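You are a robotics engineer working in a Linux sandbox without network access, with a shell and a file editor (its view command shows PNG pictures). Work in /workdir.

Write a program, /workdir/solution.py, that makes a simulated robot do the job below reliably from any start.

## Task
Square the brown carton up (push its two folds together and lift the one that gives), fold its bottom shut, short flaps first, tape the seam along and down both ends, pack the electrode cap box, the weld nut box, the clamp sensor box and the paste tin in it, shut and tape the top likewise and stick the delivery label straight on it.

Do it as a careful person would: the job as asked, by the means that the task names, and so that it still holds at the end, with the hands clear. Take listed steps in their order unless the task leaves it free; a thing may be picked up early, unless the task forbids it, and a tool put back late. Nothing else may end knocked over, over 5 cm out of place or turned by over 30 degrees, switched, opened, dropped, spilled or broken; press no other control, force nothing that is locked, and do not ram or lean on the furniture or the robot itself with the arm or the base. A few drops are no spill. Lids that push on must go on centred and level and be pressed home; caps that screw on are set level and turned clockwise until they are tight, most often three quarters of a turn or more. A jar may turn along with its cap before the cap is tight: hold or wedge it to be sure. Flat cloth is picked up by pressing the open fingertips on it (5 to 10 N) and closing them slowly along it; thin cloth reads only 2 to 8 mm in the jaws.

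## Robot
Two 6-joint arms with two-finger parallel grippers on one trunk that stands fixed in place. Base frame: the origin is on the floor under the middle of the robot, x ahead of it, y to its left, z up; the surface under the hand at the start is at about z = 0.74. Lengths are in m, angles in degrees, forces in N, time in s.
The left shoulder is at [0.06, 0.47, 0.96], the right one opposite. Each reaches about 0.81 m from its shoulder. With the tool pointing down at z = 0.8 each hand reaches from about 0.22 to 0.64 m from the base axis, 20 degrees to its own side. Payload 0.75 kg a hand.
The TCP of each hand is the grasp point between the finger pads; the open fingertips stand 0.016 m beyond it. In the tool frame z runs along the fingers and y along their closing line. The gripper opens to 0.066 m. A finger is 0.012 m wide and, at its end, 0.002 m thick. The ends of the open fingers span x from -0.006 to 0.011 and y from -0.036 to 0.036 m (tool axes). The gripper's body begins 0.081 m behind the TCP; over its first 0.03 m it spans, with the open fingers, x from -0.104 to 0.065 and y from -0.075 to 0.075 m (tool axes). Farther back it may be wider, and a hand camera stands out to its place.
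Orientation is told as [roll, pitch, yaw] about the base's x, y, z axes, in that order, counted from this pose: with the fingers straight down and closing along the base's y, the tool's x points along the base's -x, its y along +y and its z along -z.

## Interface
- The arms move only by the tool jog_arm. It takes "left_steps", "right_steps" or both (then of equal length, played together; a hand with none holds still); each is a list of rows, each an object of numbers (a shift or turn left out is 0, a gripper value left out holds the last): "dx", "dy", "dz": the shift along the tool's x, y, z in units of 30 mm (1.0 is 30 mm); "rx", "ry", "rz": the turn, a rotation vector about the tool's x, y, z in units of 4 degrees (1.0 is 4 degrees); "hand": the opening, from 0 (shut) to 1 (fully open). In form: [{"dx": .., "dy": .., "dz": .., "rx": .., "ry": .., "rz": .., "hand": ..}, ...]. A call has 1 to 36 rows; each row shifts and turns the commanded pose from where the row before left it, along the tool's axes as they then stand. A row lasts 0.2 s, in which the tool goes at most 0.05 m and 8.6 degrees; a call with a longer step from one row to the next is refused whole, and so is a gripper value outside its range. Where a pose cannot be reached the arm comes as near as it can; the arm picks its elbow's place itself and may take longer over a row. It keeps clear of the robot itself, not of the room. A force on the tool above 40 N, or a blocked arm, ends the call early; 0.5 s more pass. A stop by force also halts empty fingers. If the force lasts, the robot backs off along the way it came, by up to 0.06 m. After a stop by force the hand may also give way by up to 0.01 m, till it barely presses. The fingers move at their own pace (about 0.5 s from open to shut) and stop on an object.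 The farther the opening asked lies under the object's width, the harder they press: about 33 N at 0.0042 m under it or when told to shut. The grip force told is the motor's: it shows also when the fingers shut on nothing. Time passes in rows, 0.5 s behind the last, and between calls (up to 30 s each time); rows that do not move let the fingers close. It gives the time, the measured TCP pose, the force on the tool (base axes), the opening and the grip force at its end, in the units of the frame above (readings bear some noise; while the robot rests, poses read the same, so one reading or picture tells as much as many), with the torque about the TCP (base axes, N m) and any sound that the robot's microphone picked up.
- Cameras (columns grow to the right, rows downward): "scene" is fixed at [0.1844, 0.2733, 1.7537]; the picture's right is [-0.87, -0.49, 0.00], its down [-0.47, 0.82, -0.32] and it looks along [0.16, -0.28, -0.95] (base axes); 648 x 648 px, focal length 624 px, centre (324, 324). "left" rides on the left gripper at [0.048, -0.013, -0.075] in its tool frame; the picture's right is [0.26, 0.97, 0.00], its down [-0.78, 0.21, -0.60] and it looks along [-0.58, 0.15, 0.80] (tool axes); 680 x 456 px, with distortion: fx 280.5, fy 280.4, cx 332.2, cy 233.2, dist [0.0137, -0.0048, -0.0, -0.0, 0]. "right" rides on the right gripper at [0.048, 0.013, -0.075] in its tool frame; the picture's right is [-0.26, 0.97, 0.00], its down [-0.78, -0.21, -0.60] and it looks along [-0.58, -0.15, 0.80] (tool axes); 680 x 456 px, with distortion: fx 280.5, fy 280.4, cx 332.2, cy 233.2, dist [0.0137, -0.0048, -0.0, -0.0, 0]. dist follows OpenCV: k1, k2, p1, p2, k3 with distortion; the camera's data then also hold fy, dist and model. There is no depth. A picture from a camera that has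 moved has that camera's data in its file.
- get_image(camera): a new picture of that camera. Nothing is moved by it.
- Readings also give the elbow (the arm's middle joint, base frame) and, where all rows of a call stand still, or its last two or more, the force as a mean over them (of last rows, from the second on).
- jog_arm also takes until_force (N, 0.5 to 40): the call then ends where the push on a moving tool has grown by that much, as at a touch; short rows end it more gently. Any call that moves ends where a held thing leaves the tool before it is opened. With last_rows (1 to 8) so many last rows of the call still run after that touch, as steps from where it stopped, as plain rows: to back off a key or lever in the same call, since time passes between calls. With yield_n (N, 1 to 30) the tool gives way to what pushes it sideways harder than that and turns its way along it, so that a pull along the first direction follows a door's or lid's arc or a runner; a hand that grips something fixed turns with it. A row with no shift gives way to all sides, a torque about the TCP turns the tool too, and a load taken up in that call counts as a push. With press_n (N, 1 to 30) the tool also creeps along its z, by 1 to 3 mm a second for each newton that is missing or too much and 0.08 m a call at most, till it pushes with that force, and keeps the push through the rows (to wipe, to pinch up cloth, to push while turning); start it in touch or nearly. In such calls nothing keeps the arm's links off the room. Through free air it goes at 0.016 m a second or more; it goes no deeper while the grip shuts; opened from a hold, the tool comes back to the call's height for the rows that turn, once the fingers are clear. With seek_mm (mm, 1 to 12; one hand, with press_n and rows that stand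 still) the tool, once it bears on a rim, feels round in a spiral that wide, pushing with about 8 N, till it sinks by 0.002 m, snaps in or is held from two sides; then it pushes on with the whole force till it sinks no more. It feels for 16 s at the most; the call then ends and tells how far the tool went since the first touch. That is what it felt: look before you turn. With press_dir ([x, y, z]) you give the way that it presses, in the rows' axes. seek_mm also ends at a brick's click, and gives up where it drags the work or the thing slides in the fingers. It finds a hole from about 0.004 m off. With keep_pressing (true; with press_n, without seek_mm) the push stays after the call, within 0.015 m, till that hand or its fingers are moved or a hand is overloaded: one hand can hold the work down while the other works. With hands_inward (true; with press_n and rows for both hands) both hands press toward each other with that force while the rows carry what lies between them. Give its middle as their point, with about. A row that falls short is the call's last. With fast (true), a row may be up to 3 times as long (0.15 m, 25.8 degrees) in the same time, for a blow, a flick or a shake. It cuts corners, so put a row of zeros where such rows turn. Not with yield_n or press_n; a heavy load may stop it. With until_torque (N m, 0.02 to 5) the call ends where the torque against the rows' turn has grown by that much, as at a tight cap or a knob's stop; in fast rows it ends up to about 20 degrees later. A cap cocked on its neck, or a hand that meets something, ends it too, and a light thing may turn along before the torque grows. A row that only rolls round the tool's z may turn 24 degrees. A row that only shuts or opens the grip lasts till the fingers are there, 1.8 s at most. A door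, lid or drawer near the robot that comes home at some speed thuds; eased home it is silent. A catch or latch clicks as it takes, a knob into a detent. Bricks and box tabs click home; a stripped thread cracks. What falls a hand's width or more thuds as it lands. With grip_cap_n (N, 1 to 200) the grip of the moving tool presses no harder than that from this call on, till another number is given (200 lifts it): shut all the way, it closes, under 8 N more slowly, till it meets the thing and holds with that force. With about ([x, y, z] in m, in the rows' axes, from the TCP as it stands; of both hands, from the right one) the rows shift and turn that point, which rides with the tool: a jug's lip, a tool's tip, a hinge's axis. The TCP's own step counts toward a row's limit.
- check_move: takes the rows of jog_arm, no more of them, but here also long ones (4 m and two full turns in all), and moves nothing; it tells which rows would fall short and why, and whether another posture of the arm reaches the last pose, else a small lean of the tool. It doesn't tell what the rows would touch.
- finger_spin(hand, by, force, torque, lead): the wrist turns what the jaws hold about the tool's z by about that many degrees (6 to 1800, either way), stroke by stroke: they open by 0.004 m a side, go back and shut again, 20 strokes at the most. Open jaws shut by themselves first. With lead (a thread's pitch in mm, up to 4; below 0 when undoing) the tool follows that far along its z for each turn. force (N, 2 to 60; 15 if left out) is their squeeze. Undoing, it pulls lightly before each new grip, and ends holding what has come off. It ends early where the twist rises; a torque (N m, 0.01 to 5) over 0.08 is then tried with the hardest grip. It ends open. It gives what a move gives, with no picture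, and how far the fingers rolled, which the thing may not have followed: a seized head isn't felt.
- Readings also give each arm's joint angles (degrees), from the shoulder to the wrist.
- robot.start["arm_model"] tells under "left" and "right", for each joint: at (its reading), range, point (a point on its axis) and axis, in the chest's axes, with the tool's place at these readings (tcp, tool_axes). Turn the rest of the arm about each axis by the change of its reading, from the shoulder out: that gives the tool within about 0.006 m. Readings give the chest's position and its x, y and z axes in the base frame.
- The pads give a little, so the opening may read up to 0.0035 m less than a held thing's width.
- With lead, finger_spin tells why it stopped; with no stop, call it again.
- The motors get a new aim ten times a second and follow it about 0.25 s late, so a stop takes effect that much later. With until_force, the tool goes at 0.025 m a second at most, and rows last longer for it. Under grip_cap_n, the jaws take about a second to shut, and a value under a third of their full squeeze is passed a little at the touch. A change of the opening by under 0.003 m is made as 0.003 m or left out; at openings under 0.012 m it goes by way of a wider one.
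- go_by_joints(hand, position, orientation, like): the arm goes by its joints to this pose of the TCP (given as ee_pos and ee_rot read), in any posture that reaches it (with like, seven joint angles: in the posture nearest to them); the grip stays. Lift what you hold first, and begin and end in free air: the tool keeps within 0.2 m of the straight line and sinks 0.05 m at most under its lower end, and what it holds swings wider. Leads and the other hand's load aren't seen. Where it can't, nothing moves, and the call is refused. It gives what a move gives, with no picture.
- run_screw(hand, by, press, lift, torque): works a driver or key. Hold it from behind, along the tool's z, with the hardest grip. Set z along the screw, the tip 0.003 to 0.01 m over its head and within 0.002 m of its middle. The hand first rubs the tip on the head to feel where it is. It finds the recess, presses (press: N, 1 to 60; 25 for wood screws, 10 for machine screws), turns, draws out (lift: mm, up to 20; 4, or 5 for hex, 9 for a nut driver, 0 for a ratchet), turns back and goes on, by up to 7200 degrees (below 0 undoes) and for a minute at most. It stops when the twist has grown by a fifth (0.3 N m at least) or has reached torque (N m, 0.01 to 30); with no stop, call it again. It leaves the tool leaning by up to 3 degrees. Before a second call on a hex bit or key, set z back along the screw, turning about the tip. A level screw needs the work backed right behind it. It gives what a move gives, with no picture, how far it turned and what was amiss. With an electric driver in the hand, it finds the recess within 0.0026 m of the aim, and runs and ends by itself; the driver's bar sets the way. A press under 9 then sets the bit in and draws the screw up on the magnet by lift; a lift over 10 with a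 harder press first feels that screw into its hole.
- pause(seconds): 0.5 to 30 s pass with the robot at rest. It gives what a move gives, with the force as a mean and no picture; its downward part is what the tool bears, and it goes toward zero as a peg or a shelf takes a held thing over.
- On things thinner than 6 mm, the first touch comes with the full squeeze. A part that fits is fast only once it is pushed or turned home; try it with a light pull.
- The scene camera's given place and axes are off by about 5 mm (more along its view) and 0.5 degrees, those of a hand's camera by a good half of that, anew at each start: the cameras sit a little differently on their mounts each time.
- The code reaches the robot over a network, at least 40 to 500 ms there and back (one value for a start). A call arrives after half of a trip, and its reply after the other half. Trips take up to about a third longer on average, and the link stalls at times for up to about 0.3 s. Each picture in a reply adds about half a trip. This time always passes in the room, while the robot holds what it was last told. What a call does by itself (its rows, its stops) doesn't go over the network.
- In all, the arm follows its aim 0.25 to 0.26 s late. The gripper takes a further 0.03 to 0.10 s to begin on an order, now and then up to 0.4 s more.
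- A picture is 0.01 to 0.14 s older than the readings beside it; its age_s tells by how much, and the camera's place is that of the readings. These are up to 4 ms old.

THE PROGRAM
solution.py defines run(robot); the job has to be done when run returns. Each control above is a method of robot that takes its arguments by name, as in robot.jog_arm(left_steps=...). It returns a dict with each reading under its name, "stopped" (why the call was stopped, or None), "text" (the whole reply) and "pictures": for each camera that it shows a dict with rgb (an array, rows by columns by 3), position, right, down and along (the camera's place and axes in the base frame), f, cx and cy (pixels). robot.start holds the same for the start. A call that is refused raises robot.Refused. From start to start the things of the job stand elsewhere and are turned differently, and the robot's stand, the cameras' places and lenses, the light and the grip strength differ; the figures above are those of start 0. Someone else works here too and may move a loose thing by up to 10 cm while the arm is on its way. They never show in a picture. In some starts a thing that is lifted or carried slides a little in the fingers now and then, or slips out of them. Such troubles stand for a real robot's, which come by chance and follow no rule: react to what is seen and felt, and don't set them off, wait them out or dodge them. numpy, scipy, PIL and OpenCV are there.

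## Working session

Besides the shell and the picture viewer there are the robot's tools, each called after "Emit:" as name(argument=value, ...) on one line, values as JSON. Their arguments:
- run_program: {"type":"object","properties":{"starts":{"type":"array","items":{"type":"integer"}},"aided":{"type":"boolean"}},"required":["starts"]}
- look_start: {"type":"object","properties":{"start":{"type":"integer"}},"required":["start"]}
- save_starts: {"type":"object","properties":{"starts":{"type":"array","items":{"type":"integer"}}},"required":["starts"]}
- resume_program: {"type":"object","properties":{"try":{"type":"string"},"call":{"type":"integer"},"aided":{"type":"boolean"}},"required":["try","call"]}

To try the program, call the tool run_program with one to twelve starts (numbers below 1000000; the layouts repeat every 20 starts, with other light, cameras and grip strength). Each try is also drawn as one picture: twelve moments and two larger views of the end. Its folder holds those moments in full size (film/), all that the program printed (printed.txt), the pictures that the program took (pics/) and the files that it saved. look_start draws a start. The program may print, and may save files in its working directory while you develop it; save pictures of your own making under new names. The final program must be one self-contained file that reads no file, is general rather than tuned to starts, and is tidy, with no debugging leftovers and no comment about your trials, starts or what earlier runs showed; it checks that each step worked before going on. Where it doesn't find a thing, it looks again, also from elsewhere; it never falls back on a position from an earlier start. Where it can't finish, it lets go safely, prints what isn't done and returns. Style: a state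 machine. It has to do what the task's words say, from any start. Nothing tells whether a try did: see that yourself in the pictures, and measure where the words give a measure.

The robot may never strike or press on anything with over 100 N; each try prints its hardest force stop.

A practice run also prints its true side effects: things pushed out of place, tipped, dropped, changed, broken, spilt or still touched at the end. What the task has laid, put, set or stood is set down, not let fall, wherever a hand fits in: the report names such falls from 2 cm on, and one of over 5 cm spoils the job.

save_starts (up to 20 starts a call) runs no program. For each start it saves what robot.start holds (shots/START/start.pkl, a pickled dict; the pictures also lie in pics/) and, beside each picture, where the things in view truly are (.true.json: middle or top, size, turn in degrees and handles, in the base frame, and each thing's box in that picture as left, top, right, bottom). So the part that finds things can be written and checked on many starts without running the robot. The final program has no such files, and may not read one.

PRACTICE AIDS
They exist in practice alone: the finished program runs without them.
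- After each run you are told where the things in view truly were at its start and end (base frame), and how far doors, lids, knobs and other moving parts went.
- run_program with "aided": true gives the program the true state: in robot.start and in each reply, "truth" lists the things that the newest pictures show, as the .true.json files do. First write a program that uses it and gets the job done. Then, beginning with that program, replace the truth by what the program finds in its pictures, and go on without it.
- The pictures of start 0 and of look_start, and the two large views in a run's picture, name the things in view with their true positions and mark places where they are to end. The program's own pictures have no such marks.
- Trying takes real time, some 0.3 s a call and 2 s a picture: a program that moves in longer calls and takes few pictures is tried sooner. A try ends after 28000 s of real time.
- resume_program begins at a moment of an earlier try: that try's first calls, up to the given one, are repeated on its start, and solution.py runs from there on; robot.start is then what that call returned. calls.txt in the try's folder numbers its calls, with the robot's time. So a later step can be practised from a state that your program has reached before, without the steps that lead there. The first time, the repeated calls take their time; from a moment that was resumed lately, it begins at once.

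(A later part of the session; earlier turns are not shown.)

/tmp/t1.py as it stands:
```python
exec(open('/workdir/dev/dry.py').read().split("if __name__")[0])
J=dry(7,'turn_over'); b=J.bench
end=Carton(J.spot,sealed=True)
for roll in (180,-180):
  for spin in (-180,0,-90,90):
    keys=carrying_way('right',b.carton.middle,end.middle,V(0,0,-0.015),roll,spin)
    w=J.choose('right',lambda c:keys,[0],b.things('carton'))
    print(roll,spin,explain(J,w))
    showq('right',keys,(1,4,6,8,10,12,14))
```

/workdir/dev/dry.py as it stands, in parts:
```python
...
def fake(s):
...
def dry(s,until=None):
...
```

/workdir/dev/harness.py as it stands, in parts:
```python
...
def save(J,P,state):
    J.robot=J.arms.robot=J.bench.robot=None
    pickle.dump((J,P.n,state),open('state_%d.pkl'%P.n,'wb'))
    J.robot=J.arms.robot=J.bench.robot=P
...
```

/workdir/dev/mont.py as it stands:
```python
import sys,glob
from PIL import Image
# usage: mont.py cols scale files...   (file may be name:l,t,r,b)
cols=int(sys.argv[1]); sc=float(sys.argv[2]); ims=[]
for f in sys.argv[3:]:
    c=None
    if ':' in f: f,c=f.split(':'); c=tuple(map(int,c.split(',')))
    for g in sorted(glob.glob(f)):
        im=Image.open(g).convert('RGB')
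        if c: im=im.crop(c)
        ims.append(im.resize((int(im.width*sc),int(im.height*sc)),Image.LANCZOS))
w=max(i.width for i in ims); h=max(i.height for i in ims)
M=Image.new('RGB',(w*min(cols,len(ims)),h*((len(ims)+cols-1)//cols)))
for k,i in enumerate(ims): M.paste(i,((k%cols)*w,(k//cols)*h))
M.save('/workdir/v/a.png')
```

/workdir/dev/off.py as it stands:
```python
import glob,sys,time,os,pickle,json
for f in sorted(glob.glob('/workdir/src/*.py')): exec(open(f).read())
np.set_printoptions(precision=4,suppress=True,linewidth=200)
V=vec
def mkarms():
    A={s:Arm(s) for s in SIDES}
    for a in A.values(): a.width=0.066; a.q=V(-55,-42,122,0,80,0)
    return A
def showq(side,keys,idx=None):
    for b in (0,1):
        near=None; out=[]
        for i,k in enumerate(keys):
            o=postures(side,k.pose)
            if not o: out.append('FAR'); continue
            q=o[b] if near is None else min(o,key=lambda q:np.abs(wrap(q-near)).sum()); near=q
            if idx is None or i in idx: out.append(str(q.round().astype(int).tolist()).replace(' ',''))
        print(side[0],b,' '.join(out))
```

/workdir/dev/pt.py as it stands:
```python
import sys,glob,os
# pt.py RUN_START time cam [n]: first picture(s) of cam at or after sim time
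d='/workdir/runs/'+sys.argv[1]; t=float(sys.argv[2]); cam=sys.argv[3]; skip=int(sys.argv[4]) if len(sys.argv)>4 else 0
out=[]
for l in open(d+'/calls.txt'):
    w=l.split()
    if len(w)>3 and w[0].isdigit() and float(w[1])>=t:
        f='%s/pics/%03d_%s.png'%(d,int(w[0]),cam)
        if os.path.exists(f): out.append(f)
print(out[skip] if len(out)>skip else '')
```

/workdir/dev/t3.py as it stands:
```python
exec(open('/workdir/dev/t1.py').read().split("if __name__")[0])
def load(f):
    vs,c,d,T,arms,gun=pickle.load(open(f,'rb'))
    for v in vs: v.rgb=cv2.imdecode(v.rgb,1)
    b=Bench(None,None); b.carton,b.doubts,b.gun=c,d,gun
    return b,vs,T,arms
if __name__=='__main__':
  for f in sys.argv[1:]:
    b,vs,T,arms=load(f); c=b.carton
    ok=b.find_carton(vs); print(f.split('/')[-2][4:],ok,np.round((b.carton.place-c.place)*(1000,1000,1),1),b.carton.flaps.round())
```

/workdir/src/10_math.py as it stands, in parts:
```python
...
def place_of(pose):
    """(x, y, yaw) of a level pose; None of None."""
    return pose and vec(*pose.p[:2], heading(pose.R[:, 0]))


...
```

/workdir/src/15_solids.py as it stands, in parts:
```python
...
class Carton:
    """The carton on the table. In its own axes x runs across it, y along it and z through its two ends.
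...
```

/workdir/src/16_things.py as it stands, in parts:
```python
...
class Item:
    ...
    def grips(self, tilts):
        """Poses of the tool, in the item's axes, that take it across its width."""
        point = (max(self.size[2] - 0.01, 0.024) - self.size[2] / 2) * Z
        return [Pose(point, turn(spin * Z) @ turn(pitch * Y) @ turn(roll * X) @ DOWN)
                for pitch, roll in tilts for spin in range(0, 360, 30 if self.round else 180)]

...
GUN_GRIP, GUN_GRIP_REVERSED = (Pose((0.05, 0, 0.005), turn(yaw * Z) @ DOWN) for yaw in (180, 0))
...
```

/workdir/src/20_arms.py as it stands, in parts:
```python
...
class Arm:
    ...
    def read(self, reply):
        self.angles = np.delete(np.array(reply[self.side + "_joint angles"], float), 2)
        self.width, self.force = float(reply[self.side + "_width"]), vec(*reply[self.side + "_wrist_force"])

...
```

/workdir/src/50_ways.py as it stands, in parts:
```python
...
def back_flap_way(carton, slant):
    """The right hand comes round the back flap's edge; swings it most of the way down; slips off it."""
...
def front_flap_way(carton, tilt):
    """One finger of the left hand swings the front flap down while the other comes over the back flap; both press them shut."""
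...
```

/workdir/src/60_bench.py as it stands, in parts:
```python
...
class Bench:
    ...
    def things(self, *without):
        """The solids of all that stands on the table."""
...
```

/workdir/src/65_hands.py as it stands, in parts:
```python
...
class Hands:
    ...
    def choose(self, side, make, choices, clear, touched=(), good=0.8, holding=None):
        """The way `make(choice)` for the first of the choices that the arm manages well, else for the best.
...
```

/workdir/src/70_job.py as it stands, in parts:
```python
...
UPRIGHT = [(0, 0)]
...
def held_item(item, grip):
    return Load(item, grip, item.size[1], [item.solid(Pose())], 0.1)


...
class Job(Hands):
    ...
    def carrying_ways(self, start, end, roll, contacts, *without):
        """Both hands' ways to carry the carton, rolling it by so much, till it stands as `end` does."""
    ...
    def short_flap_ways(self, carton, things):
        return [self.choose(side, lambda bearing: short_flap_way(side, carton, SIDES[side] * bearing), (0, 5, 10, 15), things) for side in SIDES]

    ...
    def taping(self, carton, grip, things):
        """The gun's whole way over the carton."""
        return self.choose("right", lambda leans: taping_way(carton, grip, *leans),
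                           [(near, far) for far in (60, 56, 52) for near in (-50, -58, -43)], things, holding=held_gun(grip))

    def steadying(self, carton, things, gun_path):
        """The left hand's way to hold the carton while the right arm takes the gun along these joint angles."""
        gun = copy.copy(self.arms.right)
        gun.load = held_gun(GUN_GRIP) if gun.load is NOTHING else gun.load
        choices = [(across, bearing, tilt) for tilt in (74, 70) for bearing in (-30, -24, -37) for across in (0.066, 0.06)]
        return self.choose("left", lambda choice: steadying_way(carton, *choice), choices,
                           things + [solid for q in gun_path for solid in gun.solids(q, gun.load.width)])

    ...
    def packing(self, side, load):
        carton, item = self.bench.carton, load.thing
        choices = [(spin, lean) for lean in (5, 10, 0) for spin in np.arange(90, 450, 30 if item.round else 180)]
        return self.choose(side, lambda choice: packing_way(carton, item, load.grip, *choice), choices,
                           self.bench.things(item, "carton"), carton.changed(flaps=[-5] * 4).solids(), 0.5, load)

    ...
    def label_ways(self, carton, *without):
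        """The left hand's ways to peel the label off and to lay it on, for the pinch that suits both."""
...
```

View /workdir/v/a.png

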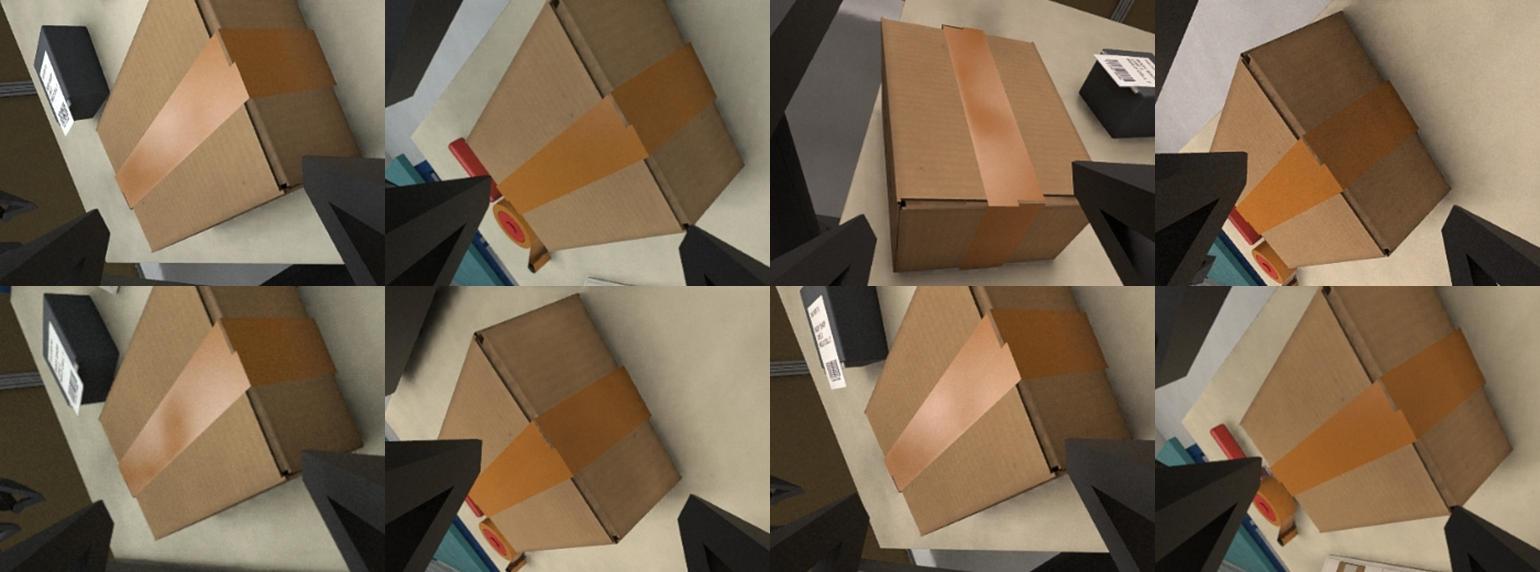

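```bash
cd /workdir; for p in 4:332 8:262 6:325 2:317 9:313; do s=${p%:*}; n=${p#*:}; echo "--- $s"; grep -B4 -A9 "FAILED #$n" runs/102_start$s/log.txt | grep -v -E "carton ok|NOTE|^pack:" | cut -c1-150; done; echo; grep -A22 "FAILED #500" runs/102_start9/log.txt | cut -c1-160
```

```text
--- 4
#322 t692 cpu32 pic114 == pack
   #327 enter l 1.0 P[0,0,9][0,0,0]
   #330 t707 item ok weld  (344,271,62.6) | [335,270,759] -117.0
   FAILED #332 the left hand has missed the weld nut box ['pack', 'move_item', 'take']
#332 t711 cpu33 pic119 == recover
#335 t716 cpu33 pic119 == pack
   #340 enter l 1.0 P[0,0,9][0,0,180]
   #343 t726 item ok weld  (418,328,58.7) | [408,328,759] -121.0
   #343 enter l 0.1 P[0,0,9][0,-55,180]
   #346 t730 item ok weld  (417,329,58.6) | [408,328,759] -121.0
   #349 enter l 1.0 P[260,45,759][180,0,-150]
--- 8
   #243 t558 item ok elect (281,119,90.7) | [276,119,754] 91.0
   #246 enter l 1.0 P[260,45,754][180,0,180]
   #257 enter r 1.0 P[0,0,10][0,0,0]
   #260 t596 item ok elect (258,49,0.0) | [253,48,754] 0.0
   FAILED #262 the right hand has missed the electrode cap box ['pack', 'take']
#262 t601 cpu27 pic105 == recover
#265 t605 cpu27 pic105 == pack
   #271 enter r 1.0 P[0,0,10][0,0,0]
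   #274 t626 item ok elect (315,16,3.0) | [310,15,754] 3.0
   #274 enter r -0.1 P[0,0,10][0,0,180]
   FAILED #274 the right hand cannot get at its work ['pack', 'take', 'approach_item', 'approach', 'enter', 'enter']
--- 6
   #319 enter l 0.6 P[0,0,7][0,40,0]
   #322 t708 item ok clamp (440,201,54.7) | [440,199,757] 55.0
   STOP #325 t716 stopped in row 8 (left hand): the held thing left the tool; the commanded pose is now the measured one F [0,0,0] [-2,3,-1]
   FAILED #325 stopped in row 8 (left hand): the held thing left the tool; the commanded pose is now the measured one ['pack', 'move_item', 'take', 'g
#325 t716 cpu30 pic121 == recover
   #330 t720 item ok clamp (418,187,63.6) | [418,185,757] 63.0
#330 t720 cpu30 pic123 == pack
   #337 enter l 0.5 P[0,0,7][0,-20,180]
   #340 t733 item ok clamp (417,185,63.4) | [418,185,757] 63.0
   #343 enter l 1.0 P[260,45,757][180,0,180]
   #354 enter r 1.0 P[0,0,7][0,0,0]
--- 2
   #311 enter r 1.0 P[0,0,9][0,0,0]
   #314 t669 item ok weld  (261,47,-0.1) | [259,45,759] 0.0
   STOP #317 t677 stopped in row 7 (right hand): the held thing left the tool; the commanded pose is now the measured one F [1,0,2] [4,7,1]
   FAILED #317 stopped in row 7 (right hand): the held thing left the tool; the commanded pose is now the measured one ['pack', 'take', 'g', 'shift', 
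#317 t677 cpu27 pic118 == recover
   #322 t681 item ok weld  (261,42,-0.4) | [259,41,759] -1.0
#322 t681 cpu27 pic120 == pack
   #330 enter r 1.0 P[0,0,9][0,0,0]
   #333 t704 item ok weld  (262,42,-0.5) | [259,41,759] -1.0
   #336 enter r 0.5 (270,5)
   #348 t736 item ok weld  (409,-135,-80.0) | [405,-137,766] -80.0
--- 9
   #302 enter l 0.7 P[0,0,9][0,20,0]
   #307 t629 item ok weld  (236,182,52.4) | [239,182,759] -127.0
   #310 enter l 1.0 P[260,45,759][180,0,180]
   FAILED #313 refused: it found no way there; nothing moved ['pack', 'move_item', 'put', 'enter', 'enter', 'with_room', 'move', 'travel', 'anchor', '
#313 t644 cpu27 pic122 == recover
   #315 enter l 0.9 P[360,80,759][180,0,60]
#327 t666 cpu27 pic122 == pack
   #333 enter l 0.5 P[0,0,9][0,20,0]
   #336 t676 item ok weld  (359,79,-119.8) | [362,79,759] 60.0
   #339 enter l 1.0 P[260,45,759][180,0,180]
   #351 enter r 1.0 P[0,0,9][0,0,0]

   FAILED #500 the right hand cannot get at its work ['tape', 'enter', 'enter']
tape: the right hand cannot get at its work
#500 t995 cpu37 pic175 == recover
   #503 enter r 1.0 (P[50,0,5][0,0,180],0)
   STOP #505 t1004 stopped in row 10 (right hand): the held thing left the tool; the commanded pose is now the measured one F [0,2,2] [-5,3,1]
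   NOTE #505 t1004 stopped in row 10 (right hand): the held thing left the tool; the commanded pose is now the measured one
   FAILED #505 stopped in row 10 (right hand): the held thing left the tool; the commanded pose is now the measured one ['recover', 'put_gun', 'g', 'follow', 'f
recover: stopped in row 10 (right hand): the held thing left the tool; the commanded pose is now the measured one
#505 t1004 cpu37 pic175 == recover
#510 t1011 cpu37 pic175 == fetch_gun
   #514 t1015 gun NO (340,-660,0.1) [[0.328, -0.716, 0.758]]
   #517 t1018 gun NO (340,-660,0.1) [[0.328, -0.716, 0.758]]
   #520 t1021 gun NO (340,-660,0.1) [[0.328, -0.716, 0.758]]
   FAILED #520 the tape gun is not to be seen ['fetch_gun', 'take_gun', 'look_round']
fetch_gun: the tape gun is not to be seen
#520 t1021 cpu39 pic181 == recover
#521 t1023 cpu39 pic181 == fetch_gun
   #524 t1024 gun NO (340,-660,0.1) [[0.328, -0.716, 0.758]]
   #527 t1027 gun NO (340,-660,0.1) [[0.328, -0.716, 0.758]]
   #530 t1030 gun NO (340,-660,0.1) [[0.328, -0.716, 0.758]]
   FAILED #530 the tape gun is not to be seen ['fetch_gun', 'take_gun', 'look_round']
fetch_gun: the tape gun is not to be seen
#530 t1030 cpu41 pic187 == recover
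```

```bash
cd /workdir; python dev/mont.py 2 1.0 $(python dev/pt.py 102_start9 1004 scene) $(python dev/pt.py 102_start9 1014 right) $(python dev/pt.py 102_start9 1017 right) $(python dev/pt.py 102_start9 1020 right); grep -A3 -E "^(tape gun|red tape)" -r runs/102_start9/printed.txt | head; sed -n '/#481\|#494/,/#500/p' runs/102_start9/log.txt | head; grep -E " (99[0-9]|100[0-9])\.[0-9] s" runs/102_start9/calls.txt
```

```text
   #481 t964 carton ok (372,-196,7.3) sp93 [45,89,76,89] | (374,-198,7.3) z792 sp87.8 b[90,90,90,90] t[76,89,44,89]
    #483 f (374,-198,7.3) z792 sp87.8 b[90,90,90,90] t[78,89,73,89] [-3,3,17] [-1,0,3]
    #485 f (374,-198,6.8) z792 sp87.8 b[90,90,90,90] t[81,89,77,90] [0,-2,12] [6,0,-10]
    #487 f (374,-198,6.8) z792 sp87.8 b[90,90,90,90] t[90,90,90,90] [6,-14,25] [6,-1,-9]
   #490 t973 carton ok (371,-197,7.0) sp93 [93,89,96,89] | (374,-198,6.8) z792 sp87.8 b[90,90,90,90] t[90,90,90,90]
#490 t973 cpu36 pic171 == fetch_gun
   #493 t978 gun ok (339,-658,-1.2) [[0.34, -0.663, 0.769]]
   #493 enter r 1.0 (P[50,0,5][0,0,180],0)
   #497 t988 gun ok (339,-661,0.1) [[0.34, -0.663, 0.769]]
#500 t995 cpu37 pic175 == tape
497 991.6 s jog_arm
498 992.6 s jog_arm
499 995.8 s jog_arm
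500 996.7 s jog_arm
501 998.8 s pause
502 999.5 s jog_arm
503 1001.2 s jog_arm
504 1004.1 s jog_arm
505 1004.9 s jog_arm
506 1007.0 s pause
507 1008.0 s jog_arm
508 1009.6 s jog_arm
```

View /workdir/v/a.png

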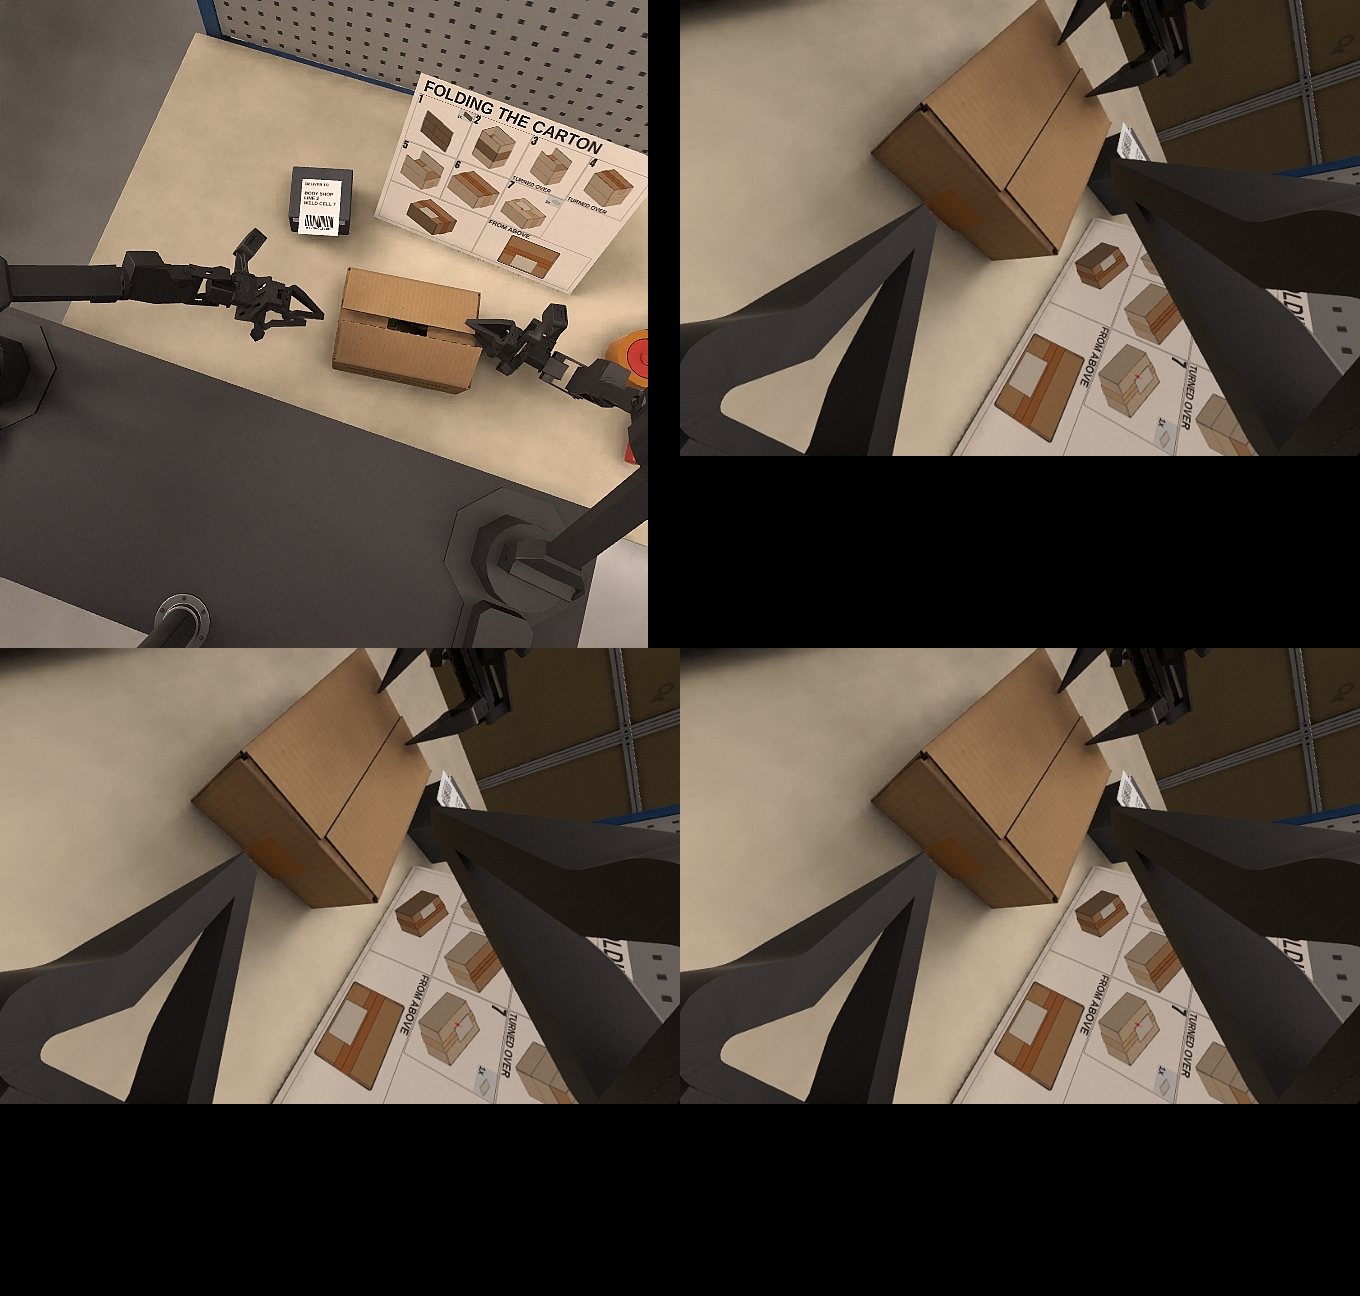

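```bash
cd /workdir; cat > dev/pv.py <<'E'
import sys
exec(open('/workdir/dev/t3.py').read().split("if __name__=='__main__':\n  for")[0])
from PIL import Image
ims=[]
for a in sys.argv[1:]:
    f,_,idx=a.partition(':')
    b,vs,T,arms=load('/workdir/runs/'+f+'.pkl')
    for i in (map(int,idx) if idx else range(len(vs))): ims.append(vs[i].rgb)
M=np.zeros((456*((len(ims)+1)//2),1360,3),np.uint8)
for k,im in enumerate(ims):
    if im.shape[0]>456: im=im[100:556]
    M[k//2*456:k//2*456+456,k%2*680:k%2*680+im.shape[1]]=im
Image.fromarray(M).save('/workdir/v/a.png')
E
python dev/pv.py 102_start9/gun_514:1 102_start9/gun_517:1 102_start13/grip_225:02
```

```text
(no output)
```

View /workdir/v/a.png

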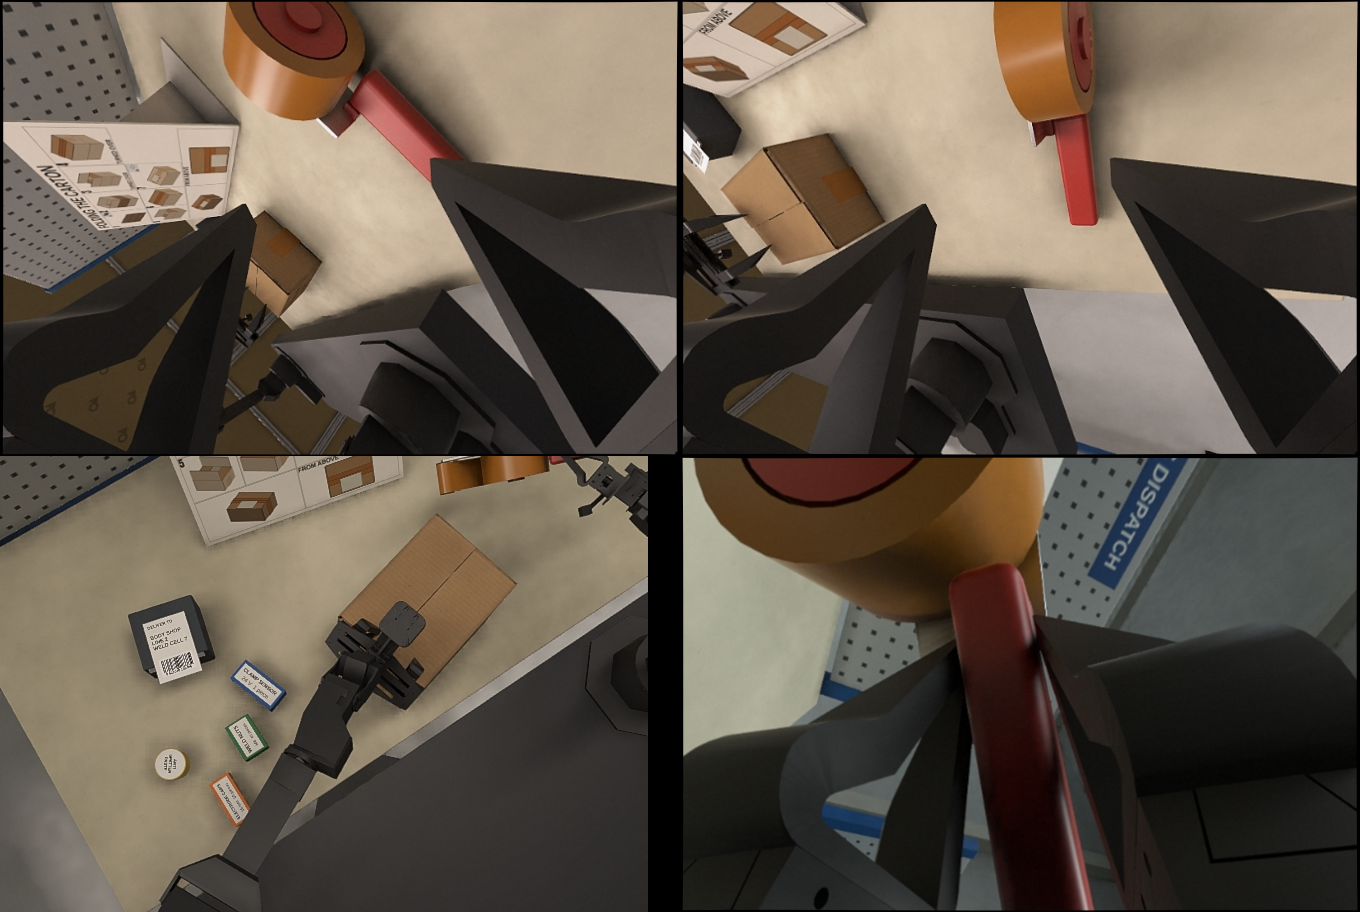

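```bash
cd /workdir; cat dev/dry.py | head -60; cat dev/two.sh; cat dev/x2.py; ls runs/102_start0/state_* | head -20 | tr '\n' ' '
```

```text
exec(open('/workdir/dev/off.py').read())
import traceback
class FR:
    class Refused(Exception): pass
    start={}; jog_arm=go_by_joints=None
def fake(s):
    def note(self,r):
        for n in SIDES:
            a=self[n]
            if not hasattr(a,'q'): a.q=PARK.copy(); a.width=0.066; a.force=0*Z; a.angles=a.q; a.reading=forward(n,a.q); continue
            a.angles=a.q; a.reading=forward(n,a.q)
            if a.opening is not None:
                a.width=a.opening
                if a.opening==0:
                    p=a.goal.p; b=J.bench
                    for it in b.items:
                        if it.pose and norm(it.pose.p-p)<0.03: a.width=it.size[1]
                    if b.gun and norm(b.gun(GUN_GRIP.p)-p)<0.02 : a.width=0.02
                    elif J.state=='fold_long': a.width=0.004
                    elif J.state.endswith('label'): a.width=0.0005
                    if a.load.thing: a.width=a.load.width
    Arms.note=note
    def move(self,c,**k): J.rows+=max(len(v) for v in k.values() if isinstance(v,list)); self.note(None); self.sounds['rip']+=1
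    Arms.move=move; Arms.wait=lambda *a:0
    global J
    J=Job(FR()); J.rows=0; b=J.bench; J.log=[]
    place,gun,label,items,fx=pickle.load(open('/workdir/dev/lay%d.pkl'%s,'rb'))
    b.carton=Carton(place,lying=True,spread=FLAT); b.gun=Pose(*gun); b.label=Pose(*label); b.feeder=[FEEDER.moved(b.label)]
    for it,p in zip(b.items,items): it.pose=Pose(*p)
    b.fixtures=[Solid(Pose(p,R),z) for p,R,z in fx]
    b.pictures=lambda *a:[]
    for n in dir(b):
        if n.startswith('find_'): setattr(b,n,lambda *a:True)
    def fc(v): b.expect(b.carton); return True
    b.untaped=lambda v:[]; b.find_carton=fc; b.find_grip=b.find_label_grip=b.find_stuck_label=lambda v,g:g
    J.feel_table=lambda w:w
    en=J.enter
    def enter(*ways):
        J.log[-1]+=' '+'/'.join(explain(J,w) for w in ways if w.merit<LIM) if min(w.merit for w in ways)<LIM else ''
        en(*ways)
    J.enter=enter
    pk=J.park
    def park(side):
        if sys._getframe(1).f_code.co_name in('aim','move','with_room'): J.log[-1]+=' PARK'+side[0]+sys._getframe(1).f_code.co_name[0]
        pk(side)
    J.park=park
    mi=J.move_item
    def move_item(it,**a): J.log[-1]+=' >'+it.name[:2]; mi(it,**a)
    J.move_item=move_item
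    tg=J.take_gun
    def take_gun():
        if J.state=='clear': J.log[-1]+=' >gun'
        tg()
    J.take_gun=take_gun
    return J
def explain(J,w):
    if w.path is None: return w.side[0]+'X'
    a=J.arms[w.side]; P=np.array(w.path); cf=[comfort(q) for q in P]; i=int(np.argmin(cf)); o='%s%.1f'%(w.side[0],w.merit)
    if cf[i]<w.merit+0.11: return o+'q%s@%d/%d'%(str(P[i].round().astype(int).tolist()).replace(' ',''),i,len(P))
    b=J.bench; wd=a.width; ws=[]
#!/bin/bash
# two.sh script starts... : split over two cores
export OMP_NUM_THREADS=1 OPENBLAS_NUM_THREADS=1
s=$1; shift; a=(); b=(); i=0; for x in "$@"; do if ((i++%2)); then b+=($x); else a+=($x); fi; done
python3 /workdir/dev/$s ${a[@]} > /tmp/a.txt 2>&1 & python3 /workdir/dev/$s ${b[@]} > /tmp/b.txt 2>&1; wait; cat /tmp/a.txt /tmp/b.txt
def _tr(name):
    f=getattr(Hands,name)
    def g(self,*w):
        f(self,*w)
        if sys._getframe(1).f_code.co_name in ('square','carry','fold_short','fold_long','roll','tape','lay_label','hold_shut'):
            snap(self); print('    #%d %s'%(self.robot.n,name[0]),true_carton(self.robot.truth),dg(self.arms.left.force),dg(self.arms.right.force))
    setattr(Hands,name,g)
_tr('follow'); _tr('shift')
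runs/102_start0/state_0.pkl runs/102_start0/state_100.pkl runs/102_start0/state_115.pkl runs/102_start0/state_135.pkl runs/102_start0/state_157.pkl runs/102_start0/state_166.pkl runs/102_start0/state_190.pkl runs/102_start0/state_198.pkl runs/102_start0/state_208.pkl runs/102_start0/state_217.pkl runs/102_start0/state_258.pkl runs/102_start0/state_301.pkl runs/102_start0/state_34.pkl runs/102_start0/state_342.pkl runs/102_start0/state_382.pkl runs/102_start0/state_403.pkl runs/102_start0/state_426.pkl runs/102_start0/state_436.pkl runs/102_start0/state_443.pkl runs/102_start0/state_452.pkl 
```

```bash
cd /workdir; sed -n 60,100p dev/dry.py; cat > dev/sp.py <<'E'
exec(open('/workdir/dev/dry.py').read().split("for s in map(int")[0].split("if __name__")[0])
for s in map(int,sys.argv[1:]):
    J=fake(s); J.state='x'; b=J.bench; fixed=b.things("carton","items","gun"); 
    for it in b.items: it.pose=None
    b.gun=None
    print('layout',s,'label',place_of(b.label).round(2))
    for x,y in ((0.375,-0.2),(0.375,-0.175),(0.355,-0.19),(0.39,-0.19)):
      for yaw in (12,16,20,24,28):
        spot=(x,y,yaw); shut=Carton(spot,sealed=True,flaps=[90]*4); op=Carton(spot,sealed=True); half=Carton(spot,sealed=True,flaps=(73,89,20,90))
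        t=J.taping(shut,GUN_GRIP,fixed); st=J.steadying(shut,fixed,(t.path or [])[-25:])
        sf=J.short_flap_ways(op,fixed)
        bk=J.choose('right',lambda c:back_flap_way(half,c),(20,10,30),fixed); fr=J.choose('left',lambda c:front_flap_way(shut,c),(42,35,50),fixed)
        lb=J.label_ways(shut,'items')
        b.carton=op
        pk=[max(J.packing('right',held_item(it,g)).merit for g in it.grips(UPRIGHT)[:2]) for it in b.items]
        b.carton=Carton((0.365,-0.2,14),flaps=[90]*4)
        tv=J.carrying_ways(b.carton,op,-180,[(0,0,-0.015),(0,0,-0.03),(0,0,0)])
        print(spot,'tape %.1f steady %.1f short %.1f %.1f long %.1f %.1f label %.1f %.1f pack %.1f turn %.1f %.1f'%(t.merit,st.merit,sf[0].merit,sf[1].merit,bk.merit,fr.merit,lb[0].merit,lb[1].merit,min(pk),tv[0].merit,tv[1].merit))
E
time dev/two.sh sp.py 0 9
```

```text
    b=J.bench; wd=a.width; ws=[]
    for k in filled_in(sum(w.stages,[])): wd=wd if k.opening is None else k.opening; ws.append(wd)
    G={'table':FURNITURE[:1],'plat':FURNITURE[1:],'leaf':b.fixtures,'feed':b.feeder,'gun':[p.moved(b.gun) for p in GUN_PARTS] if b.gun else [],'carton':b.carton.solids(),**{it.name[:2]:[it.solid()] for it in b.items if it.pose}}
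    r=[]
    for n,g in G.items():
        for soft in (0,1):
            d=[a.clearance(q,Crowd(g),None if soft else x)/(0.015 if soft else 0.02) for q,x in zip(P,ws)] if g else [9]
            r.append((abs(min(d)-w.merit),n,int(np.argmin(d))))
    return o+'%s@%d/%d'%(*min(r)[1:],len(P))
LIM=float(os.environ.get('LIM',0.5))
def dry(s,until=None):
    J=fake(s); J.state='clear'; until=until or os.environ.get('UNTIL'); t0=time.time()
    try:
        while J.state and J.state!=until and len(J.log)<60:
            J.log.append(J.state+':'); t=time.time(); J.state=getattr(J,J.state)()
            if time.time()-t>8: J.log[-1]+=' [%.0fs]'%(time.time()-t)
    except Failed as e: J.log[-1]+=' FAILED %s @%s'%(e,[f.lineno and f.name for f in traceback.extract_tb(e.__traceback__)][1:])
    print(s,J.spot,'%ds rows%d'%(time.time()-t0,J.rows),' '.join(l for l in J.log if not l.endswith(':')),flush=True)
    return J
if __name__=='__main__':
    for s in map(int,sys.argv[1:]): dry(s)
layout 0 label [ 0.52  0.27 35.53]
(0.375, -0.2, 12) tape 0.5 steady 0.6 short 1.0 1.0 long 1.0 1.0 label 0.6 0.9 pack 0.4 turn 0.9 0.5
(0.375, -0.2, 16) tape 0.8 steady 0.8 short 1.0 1.0 long 1.0 1.0 label 0.6 0.7 pack 0.4 turn 0.8 0.4
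(0.375, -0.2, 20) tape 0.6 steady 1.0 short 1.0 1.0 long 1.0 1.0 label 0.5 1.0 pack 0.4 turn 0.4 0.4
(0.375, -0.2, 24) tape 0.6 steady 1.0 short 1.0 1.0 long 1.0 1.0 label 0.6 0.5 pack 0.4 turn -0.0 0.2
(0.375, -0.2, 28) tape 0.6 steady 1.0 short 0.8 1.0 long 1.0 1.0 label 0.5 0.9 pack 0.4 turn 0.1 0.1
(0.375, -0.175, 12) tape 0.4 steady 0.9 short 1.0 1.0 long 1.0 1.0 label 0.6 0.8 pack 0.4 turn 0.9 0.7
(0.375, -0.175, 16) tape 0.7 steady 1.0 short 0.9 1.0 long 1.0 1.0 label 0.6 0.6 pack 0.4 turn 0.9 0.6
(0.375, -0.175, 20) tape 0.6 steady 1.0 short 0.9 1.0 long 1.0 1.0 label 0.5 1.0 pack 0.4 turn 0.5 0.5
(0.375, -0.175, 24) tape 0.6 steady 1.0 short 0.9 1.0 long 1.0 1.0 label 0.5 1.0 pack 0.4 turn 0.1 0.3
(0.375, -0.175, 28) tape 0.6 steady 1.0 short 0.9 1.0 long 1.0 1.0 label 0.6 0.6 pack 0.4 turn 0.1 0.3
(0.355, -0.19, 12) tape 0.1 steady 0.8 short 0.9 1.0 long 1.0 1.0 label 0.6 0.7 pack 0.4 turn 0.9 0.7
(0.355, -0.19, 16) tape 0.5 steady 1.0 short 0.8 1.0 long 1.0 1.0 label 0.6 0.5 pack 0.4 turn 0.7 0.6
(0.355, -0.19, 20) tape 0.6 steady 1.0 short 0.8 1.0 long 1.0 1.0 label 0.5 1.0 pack 0.4 turn 0.3 0.4
(0.355, -0.19, 24) tape 0.6 steady 1.0 short 0.8 1.0 long 1.0 1.0 label 0.5 1.0 pack 0.4 turn -0.1 0.3
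(0.355, -0.19, 28) tape 0.6 steady 1.0 short 0.6 1.0 long 1.0 1.0 label 0.6 0.8 pack 0.4 turn 0.3 0.3
(0.39, -0.19, 12) tape 0.7 steady 0.6 short 1.0 1.0 long 1.0 1.0 label 0.6 0.9 pack 0.4 turn 0.9 0.6
(0.39, -0.19, 16) tape 0.9 steady 0.8 short 0.9 1.0 long 1.0 1.0 label 0.6 0.8 pack 0.4 turn 0.8 0.5
(0.39, -0.19, 20) tape 0.8 steady 1.0 short 0.9 1.0 long 1.0 1.0 label 0.6 0.5 pack 0.4 turn 0.5 0.4
(0.39, -0.19, 24) tape 0.6 steady 1.0 short 0.9 1.0 long 1.0 1.0 label 0.5 1.0 pack 0.4 turn 0.1 0.3
(0.39, -0.19, 28) tape 0.6 steady 1.0 short 0.9 1.0 long 1.0 1.0 label 0.6 0.6 pack 0.4 turn 0.0 0.0
layout 9 label [ 0.55  0.03 15.19]
(0.375, -0.2, 12) tape 0.5 steady 0.5 short 1.0 1.0 long 1.0 1.0 label 0.5 1.0 pack 0.4 turn 0.9 0.5
(0.375, -0.2, 16) tape 0.8 steady 0.8 short 1.0 1.0 long 1.0 1.0 label 0.5 1.0 pack 0.4 turn 0.8 0.4
(0.375, -0.2, 20) tape 0.6 steady 1.0 short 1.0 1.0 long 1.0 1.0 label 0.4 1.0 pack 0.4 turn 0.4 0.4
(0.375, -0.2, 24) tape 0.6 steady 1.0 short 1.0 1.0 long 1.0 1.0 label 0.4 1.0 pack 0.4 turn -0.0 0.2
(0.375, -0.2, 28) tape 0.6 steady 1.0 short 0.8 1.0 long 1.0 1.0 label 0.5 0.5 pack 0.4 turn 0.1 0.1
(0.375, -0.175, 12) tape 0.4 steady 0.5 short 1.0 1.0 long 1.0 1.0 label 0.4 1.0 pack 0.4 turn 0.9 0.7
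(0.375, -0.175, 16) tape 0.7 steady 0.8 short 0.9 1.0 long 1.0 1.0 label 0.5 0.5 pack 0.4 turn 0.9 0.6
(0.375, -0.175, 20) tape 0.6 steady 1.0 short 0.9 1.0 long 1.0 1.0 label 0.5 0.9 pack 0.4 turn 0.5 0.5
(0.375, -0.175, 24) tape 0.6 steady 1.0 short 0.9 1.0 long 1.0 1.0 label 0.4 1.0 pack 0.4 turn 0.1 0.3
(0.375, -0.175, 28) tape 0.6 steady 1.0 short 0.9 1.0 long 1.0 1.0 label 0.6 1.0 pack 0.4 turn 0.1 0.3
(0.355, -0.19, 12) tape 0.1 steady 0.8 short 0.9 1.0 long 1.0 1.0 label 0.5 0.4 pack 0.4 turn 0.9 0.7
(0.355, -0.19, 16) tape 0.5 steady 1.0 short 0.8 1.0 long 1.0 1.0 label 0.5 0.5 pack 0.4 turn 0.7 0.6
(0.355, -0.19, 20) tape 0.6 steady 1.0 short 0.8 1.0 long 1.0 1.0 label 0.5 0.9 pack 0.4 turn 0.3 0.4
(0.355, -0.19, 24) tape 0.6 steady 1.0 short 0.8 1.0 long 1.0 1.0 label 0.5 0.9 pack 0.4 turn -0.1 0.3
(0.355, -0.19, 28) tape 0.6 steady 1.0 short 0.6 1.0 long 1.0 1.0 label 0.5 0.8 pack 0.4 turn 0.3 0.3
(0.39, -0.19, 12) tape 0.7 steady 0.2 short 1.0 1.0 long 1.0 1.0 label 0.5 1.0 pack 0.4 turn 0.9 0.6
(0.39, -0.19, 16) tape 0.9 steady 0.6 short 0.9 1.0 long 1.0 1.0 label 0.4 1.0 pack 0.4 turn 0.8 0.5
(0.39, -0.19, 20) tape 0.8 steady 0.8 short 0.9 1.0 long 1.0 1.0 label 0.5 0.4 pack 0.4 turn 0.5 0.4
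(0.39, -0.19, 24) tape 0.6 steady 1.0 short 0.9 1.0 long 1.0 1.0 label 0.5 0.4 pack 0.4 turn 0.1 0.3
(0.39, -0.19, 28) tape 0.6 steady 1.0 short 0.9 1.0 long 1.0 1.0 label 0.5 0.5 pack 0.4 turn 0.0 0.0
real	0m22.075s
user	0m40.552s
sys	0m0.585s
```

```bash
cd /workdir; for s in 0 2 4 6 8 9 10 11 12 13 14 15; do echo -n "$s: "; awk '/== stand/{exit} /== square/{printf "\n    "} /slack/{printf " slack%s",$2} /enter l/&&!/P\[[0-9]*,[0-9]*,7[0-9][0-9]\]\[180/{ if ($5 ~ /^\(P/) printf " %s %s",$4,$7} / f \(/{match($0,/sp[-0-9.]*/); printf " %s",substr($0,RSTART+2,RLENGTH-2)} /FAILED/{printf " FAIL"}' runs/102_start$s/log.txt; echo; done; sed -n 18,42p runs/102_start14/log.txt | cut -c1-200
```

```text
0: 
     1.0 1.0 2.0 2.0 28.6 slack2.5 43.2 13.7
     1.0 1.0 13.7 13.7 30.3 slack0.5 90.2 93.1 132.6 90.2
2: 
     1.0 0.9 2.0 2.0 29.2 slack1.6 44.1 13.8
     1.0 1.0 13.8 13.6 29.3 slack0.3 92.1 93.9 134.7 93.9
4: 
     1.0 0.7 2.0 2.5 28.8 slack1.8 43.7 13.5
     1.0 1.0 13.5 13.4 29.7 slack1.0 92.1 93.3 133.6 92.8
6: 
     0.9 1.0 2.0 2.3 28.5 slack2.5 43.2 13.9
     0.7 1.0 13.9 13.8 29.1 slack2.2 90.6 92.9 133.1 91.9
8: 
     0.8 0.7 2.0 2.8 28.5 slack2.0 43.0 13.4
     0.8 1.0 13.4 14.4 31.1 slack1.0 92.4 94.4 133.5 92.2
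9: 
     1.0 1.0 2.0 2.0 2.0 slack14.4 FAIL
     1.0 1.0 2.0 2.0 2.0 slack13.9 FAIL
     1.0 1.0 2.0 2.3 28.9 slack1.2 42.8 13.1
     0.6 1.0 13.1 12.9 31.2 slack-0.3 93.4 95.0 133.4 91.0
10: 
     0.3 0.8 2.0 2.0 2.0 slack15.2 FAIL
     0.3 0.8 2.0 2.0 2.0 slack14.3 FAIL
     0.3 0.9 2.0 2.0 28.7 slack2.4 43.1 13.8
     0.1 1.0 13.8 13.7 29.9 slack1.7 93.1 94.8 134.5 93.9
11: 
     0.9 0.9 2.0 2.3 2.0 slack-16.9 2.0 2.0 FAIL
     1.0 0.9 2.0 2.0 2.0 slack14.3 FAIL
     1.0 0.9 2.0 2.4 27.9 slack3.1 42.8 13.2
     0.7 1.0 13.2 13.1 30.3 slack0.2 91.2 93.0 132.7 90.4
12: 
     0.6 1.0 2.0 2.0 28.6 slack2.8 44.0 13.4
     0.2 1.0 13.4 13.0 30.8 slack-0.2 92.8 94.5 132.8 90.7
13: 
     1.0 1.0 2.0 2.0 12.8 slack10.6 FAIL
     0.6 1.0 2.0 2.4 28.4 slack1.6 40.0 11.8
     0.7 1.0 11.8 11.7 29.9 slack-0.1 91.8 92.9 132.8 90.2
14: 
     0.7 0.8 2.0 2.0 2.0 slack13.2 FAIL
     0.7 0.8 2.0 2.0 2.0 slack15.4 FAIL
     0.6 1.0 2.0 2.3 29.2 slack1.7 43.9 13.9
     0.7 1.0 13.9 14.0 30.4 slack0.7 92.5 94.0 133.1 92.0
15: 
     0.9 1.0 2.0 2.0 28.8 slack2.8 43.0 13.8
     0.7 1.0 13.8 13.4 30.7 slack0.5 92.2 94.3 133.8 93.0
   #62 enter l 0.7 P[0,0,7][0,-20,180]
   #65 t185 item ok clamp (398,-65,121.7) | [399,-60,757] 122.0
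   #68 enter l 0.9 P[280,280,757][180,0,180]
#79 t218 cpu15 pic23 == clear
#79 t218 cpu15 pic23 == square
   #79 enter l 0.7 (P[378,-240,740][180,0,-175],0,-0.03,40) r 0.8 (P[378,-240,740][180,0,-175],0,-0.03)
   #84 t232 flat_carton ok (385,-346,5.1) sp2 [0,0,0,0] | (390,-344,5.5) z747 sp2.0
    #86 f (390,-344,5.5) z747 sp2.0 [-4,8,6] [-6,4,5]
    #93 f (390,-336,5.0) z748 sp2.0 [-3,18,5] [6,-19,-7]
    #95 f (390,-331,4.9) z786 sp2.0 [-4,15,3] [9,-18,-3]
   slack 13.2
   FAILED #96 the fold does not give ['square']
square: the fold does not give
#96 t259 cpu15 pic29 == recover
#100 t265 cpu16 pic29 == clear
#100 t265 cpu16 pic29 == square
   #100 enter l 0.7 (P[378,-240,740][180,0,-175],0,-0.03,40) r 0.8 (P[378,-240,740][180,0,-175],0,-0.03)
   #105 t269 flat_carton ok (386,-341,4.9) sp2 [0,0,0,0] | (392,-338,5.5) z747 sp2.0
    #107 f (392,-338,5.5) z747 sp2.0 [-6,9,5] [-7,4,5]
    #115 f (392,-332,5.0) z747 sp2.0 [-5,20,6] [10,-20,-1]
    #117 f (390,-327,4.6) z786 sp2.0 [-9,20,5] [9,-18,-4]
   slack 15.4
   FAILED #118 the fold does not give ['square']
square: the fold does not give
#118 t297 cpu16 pic35 == recover
```

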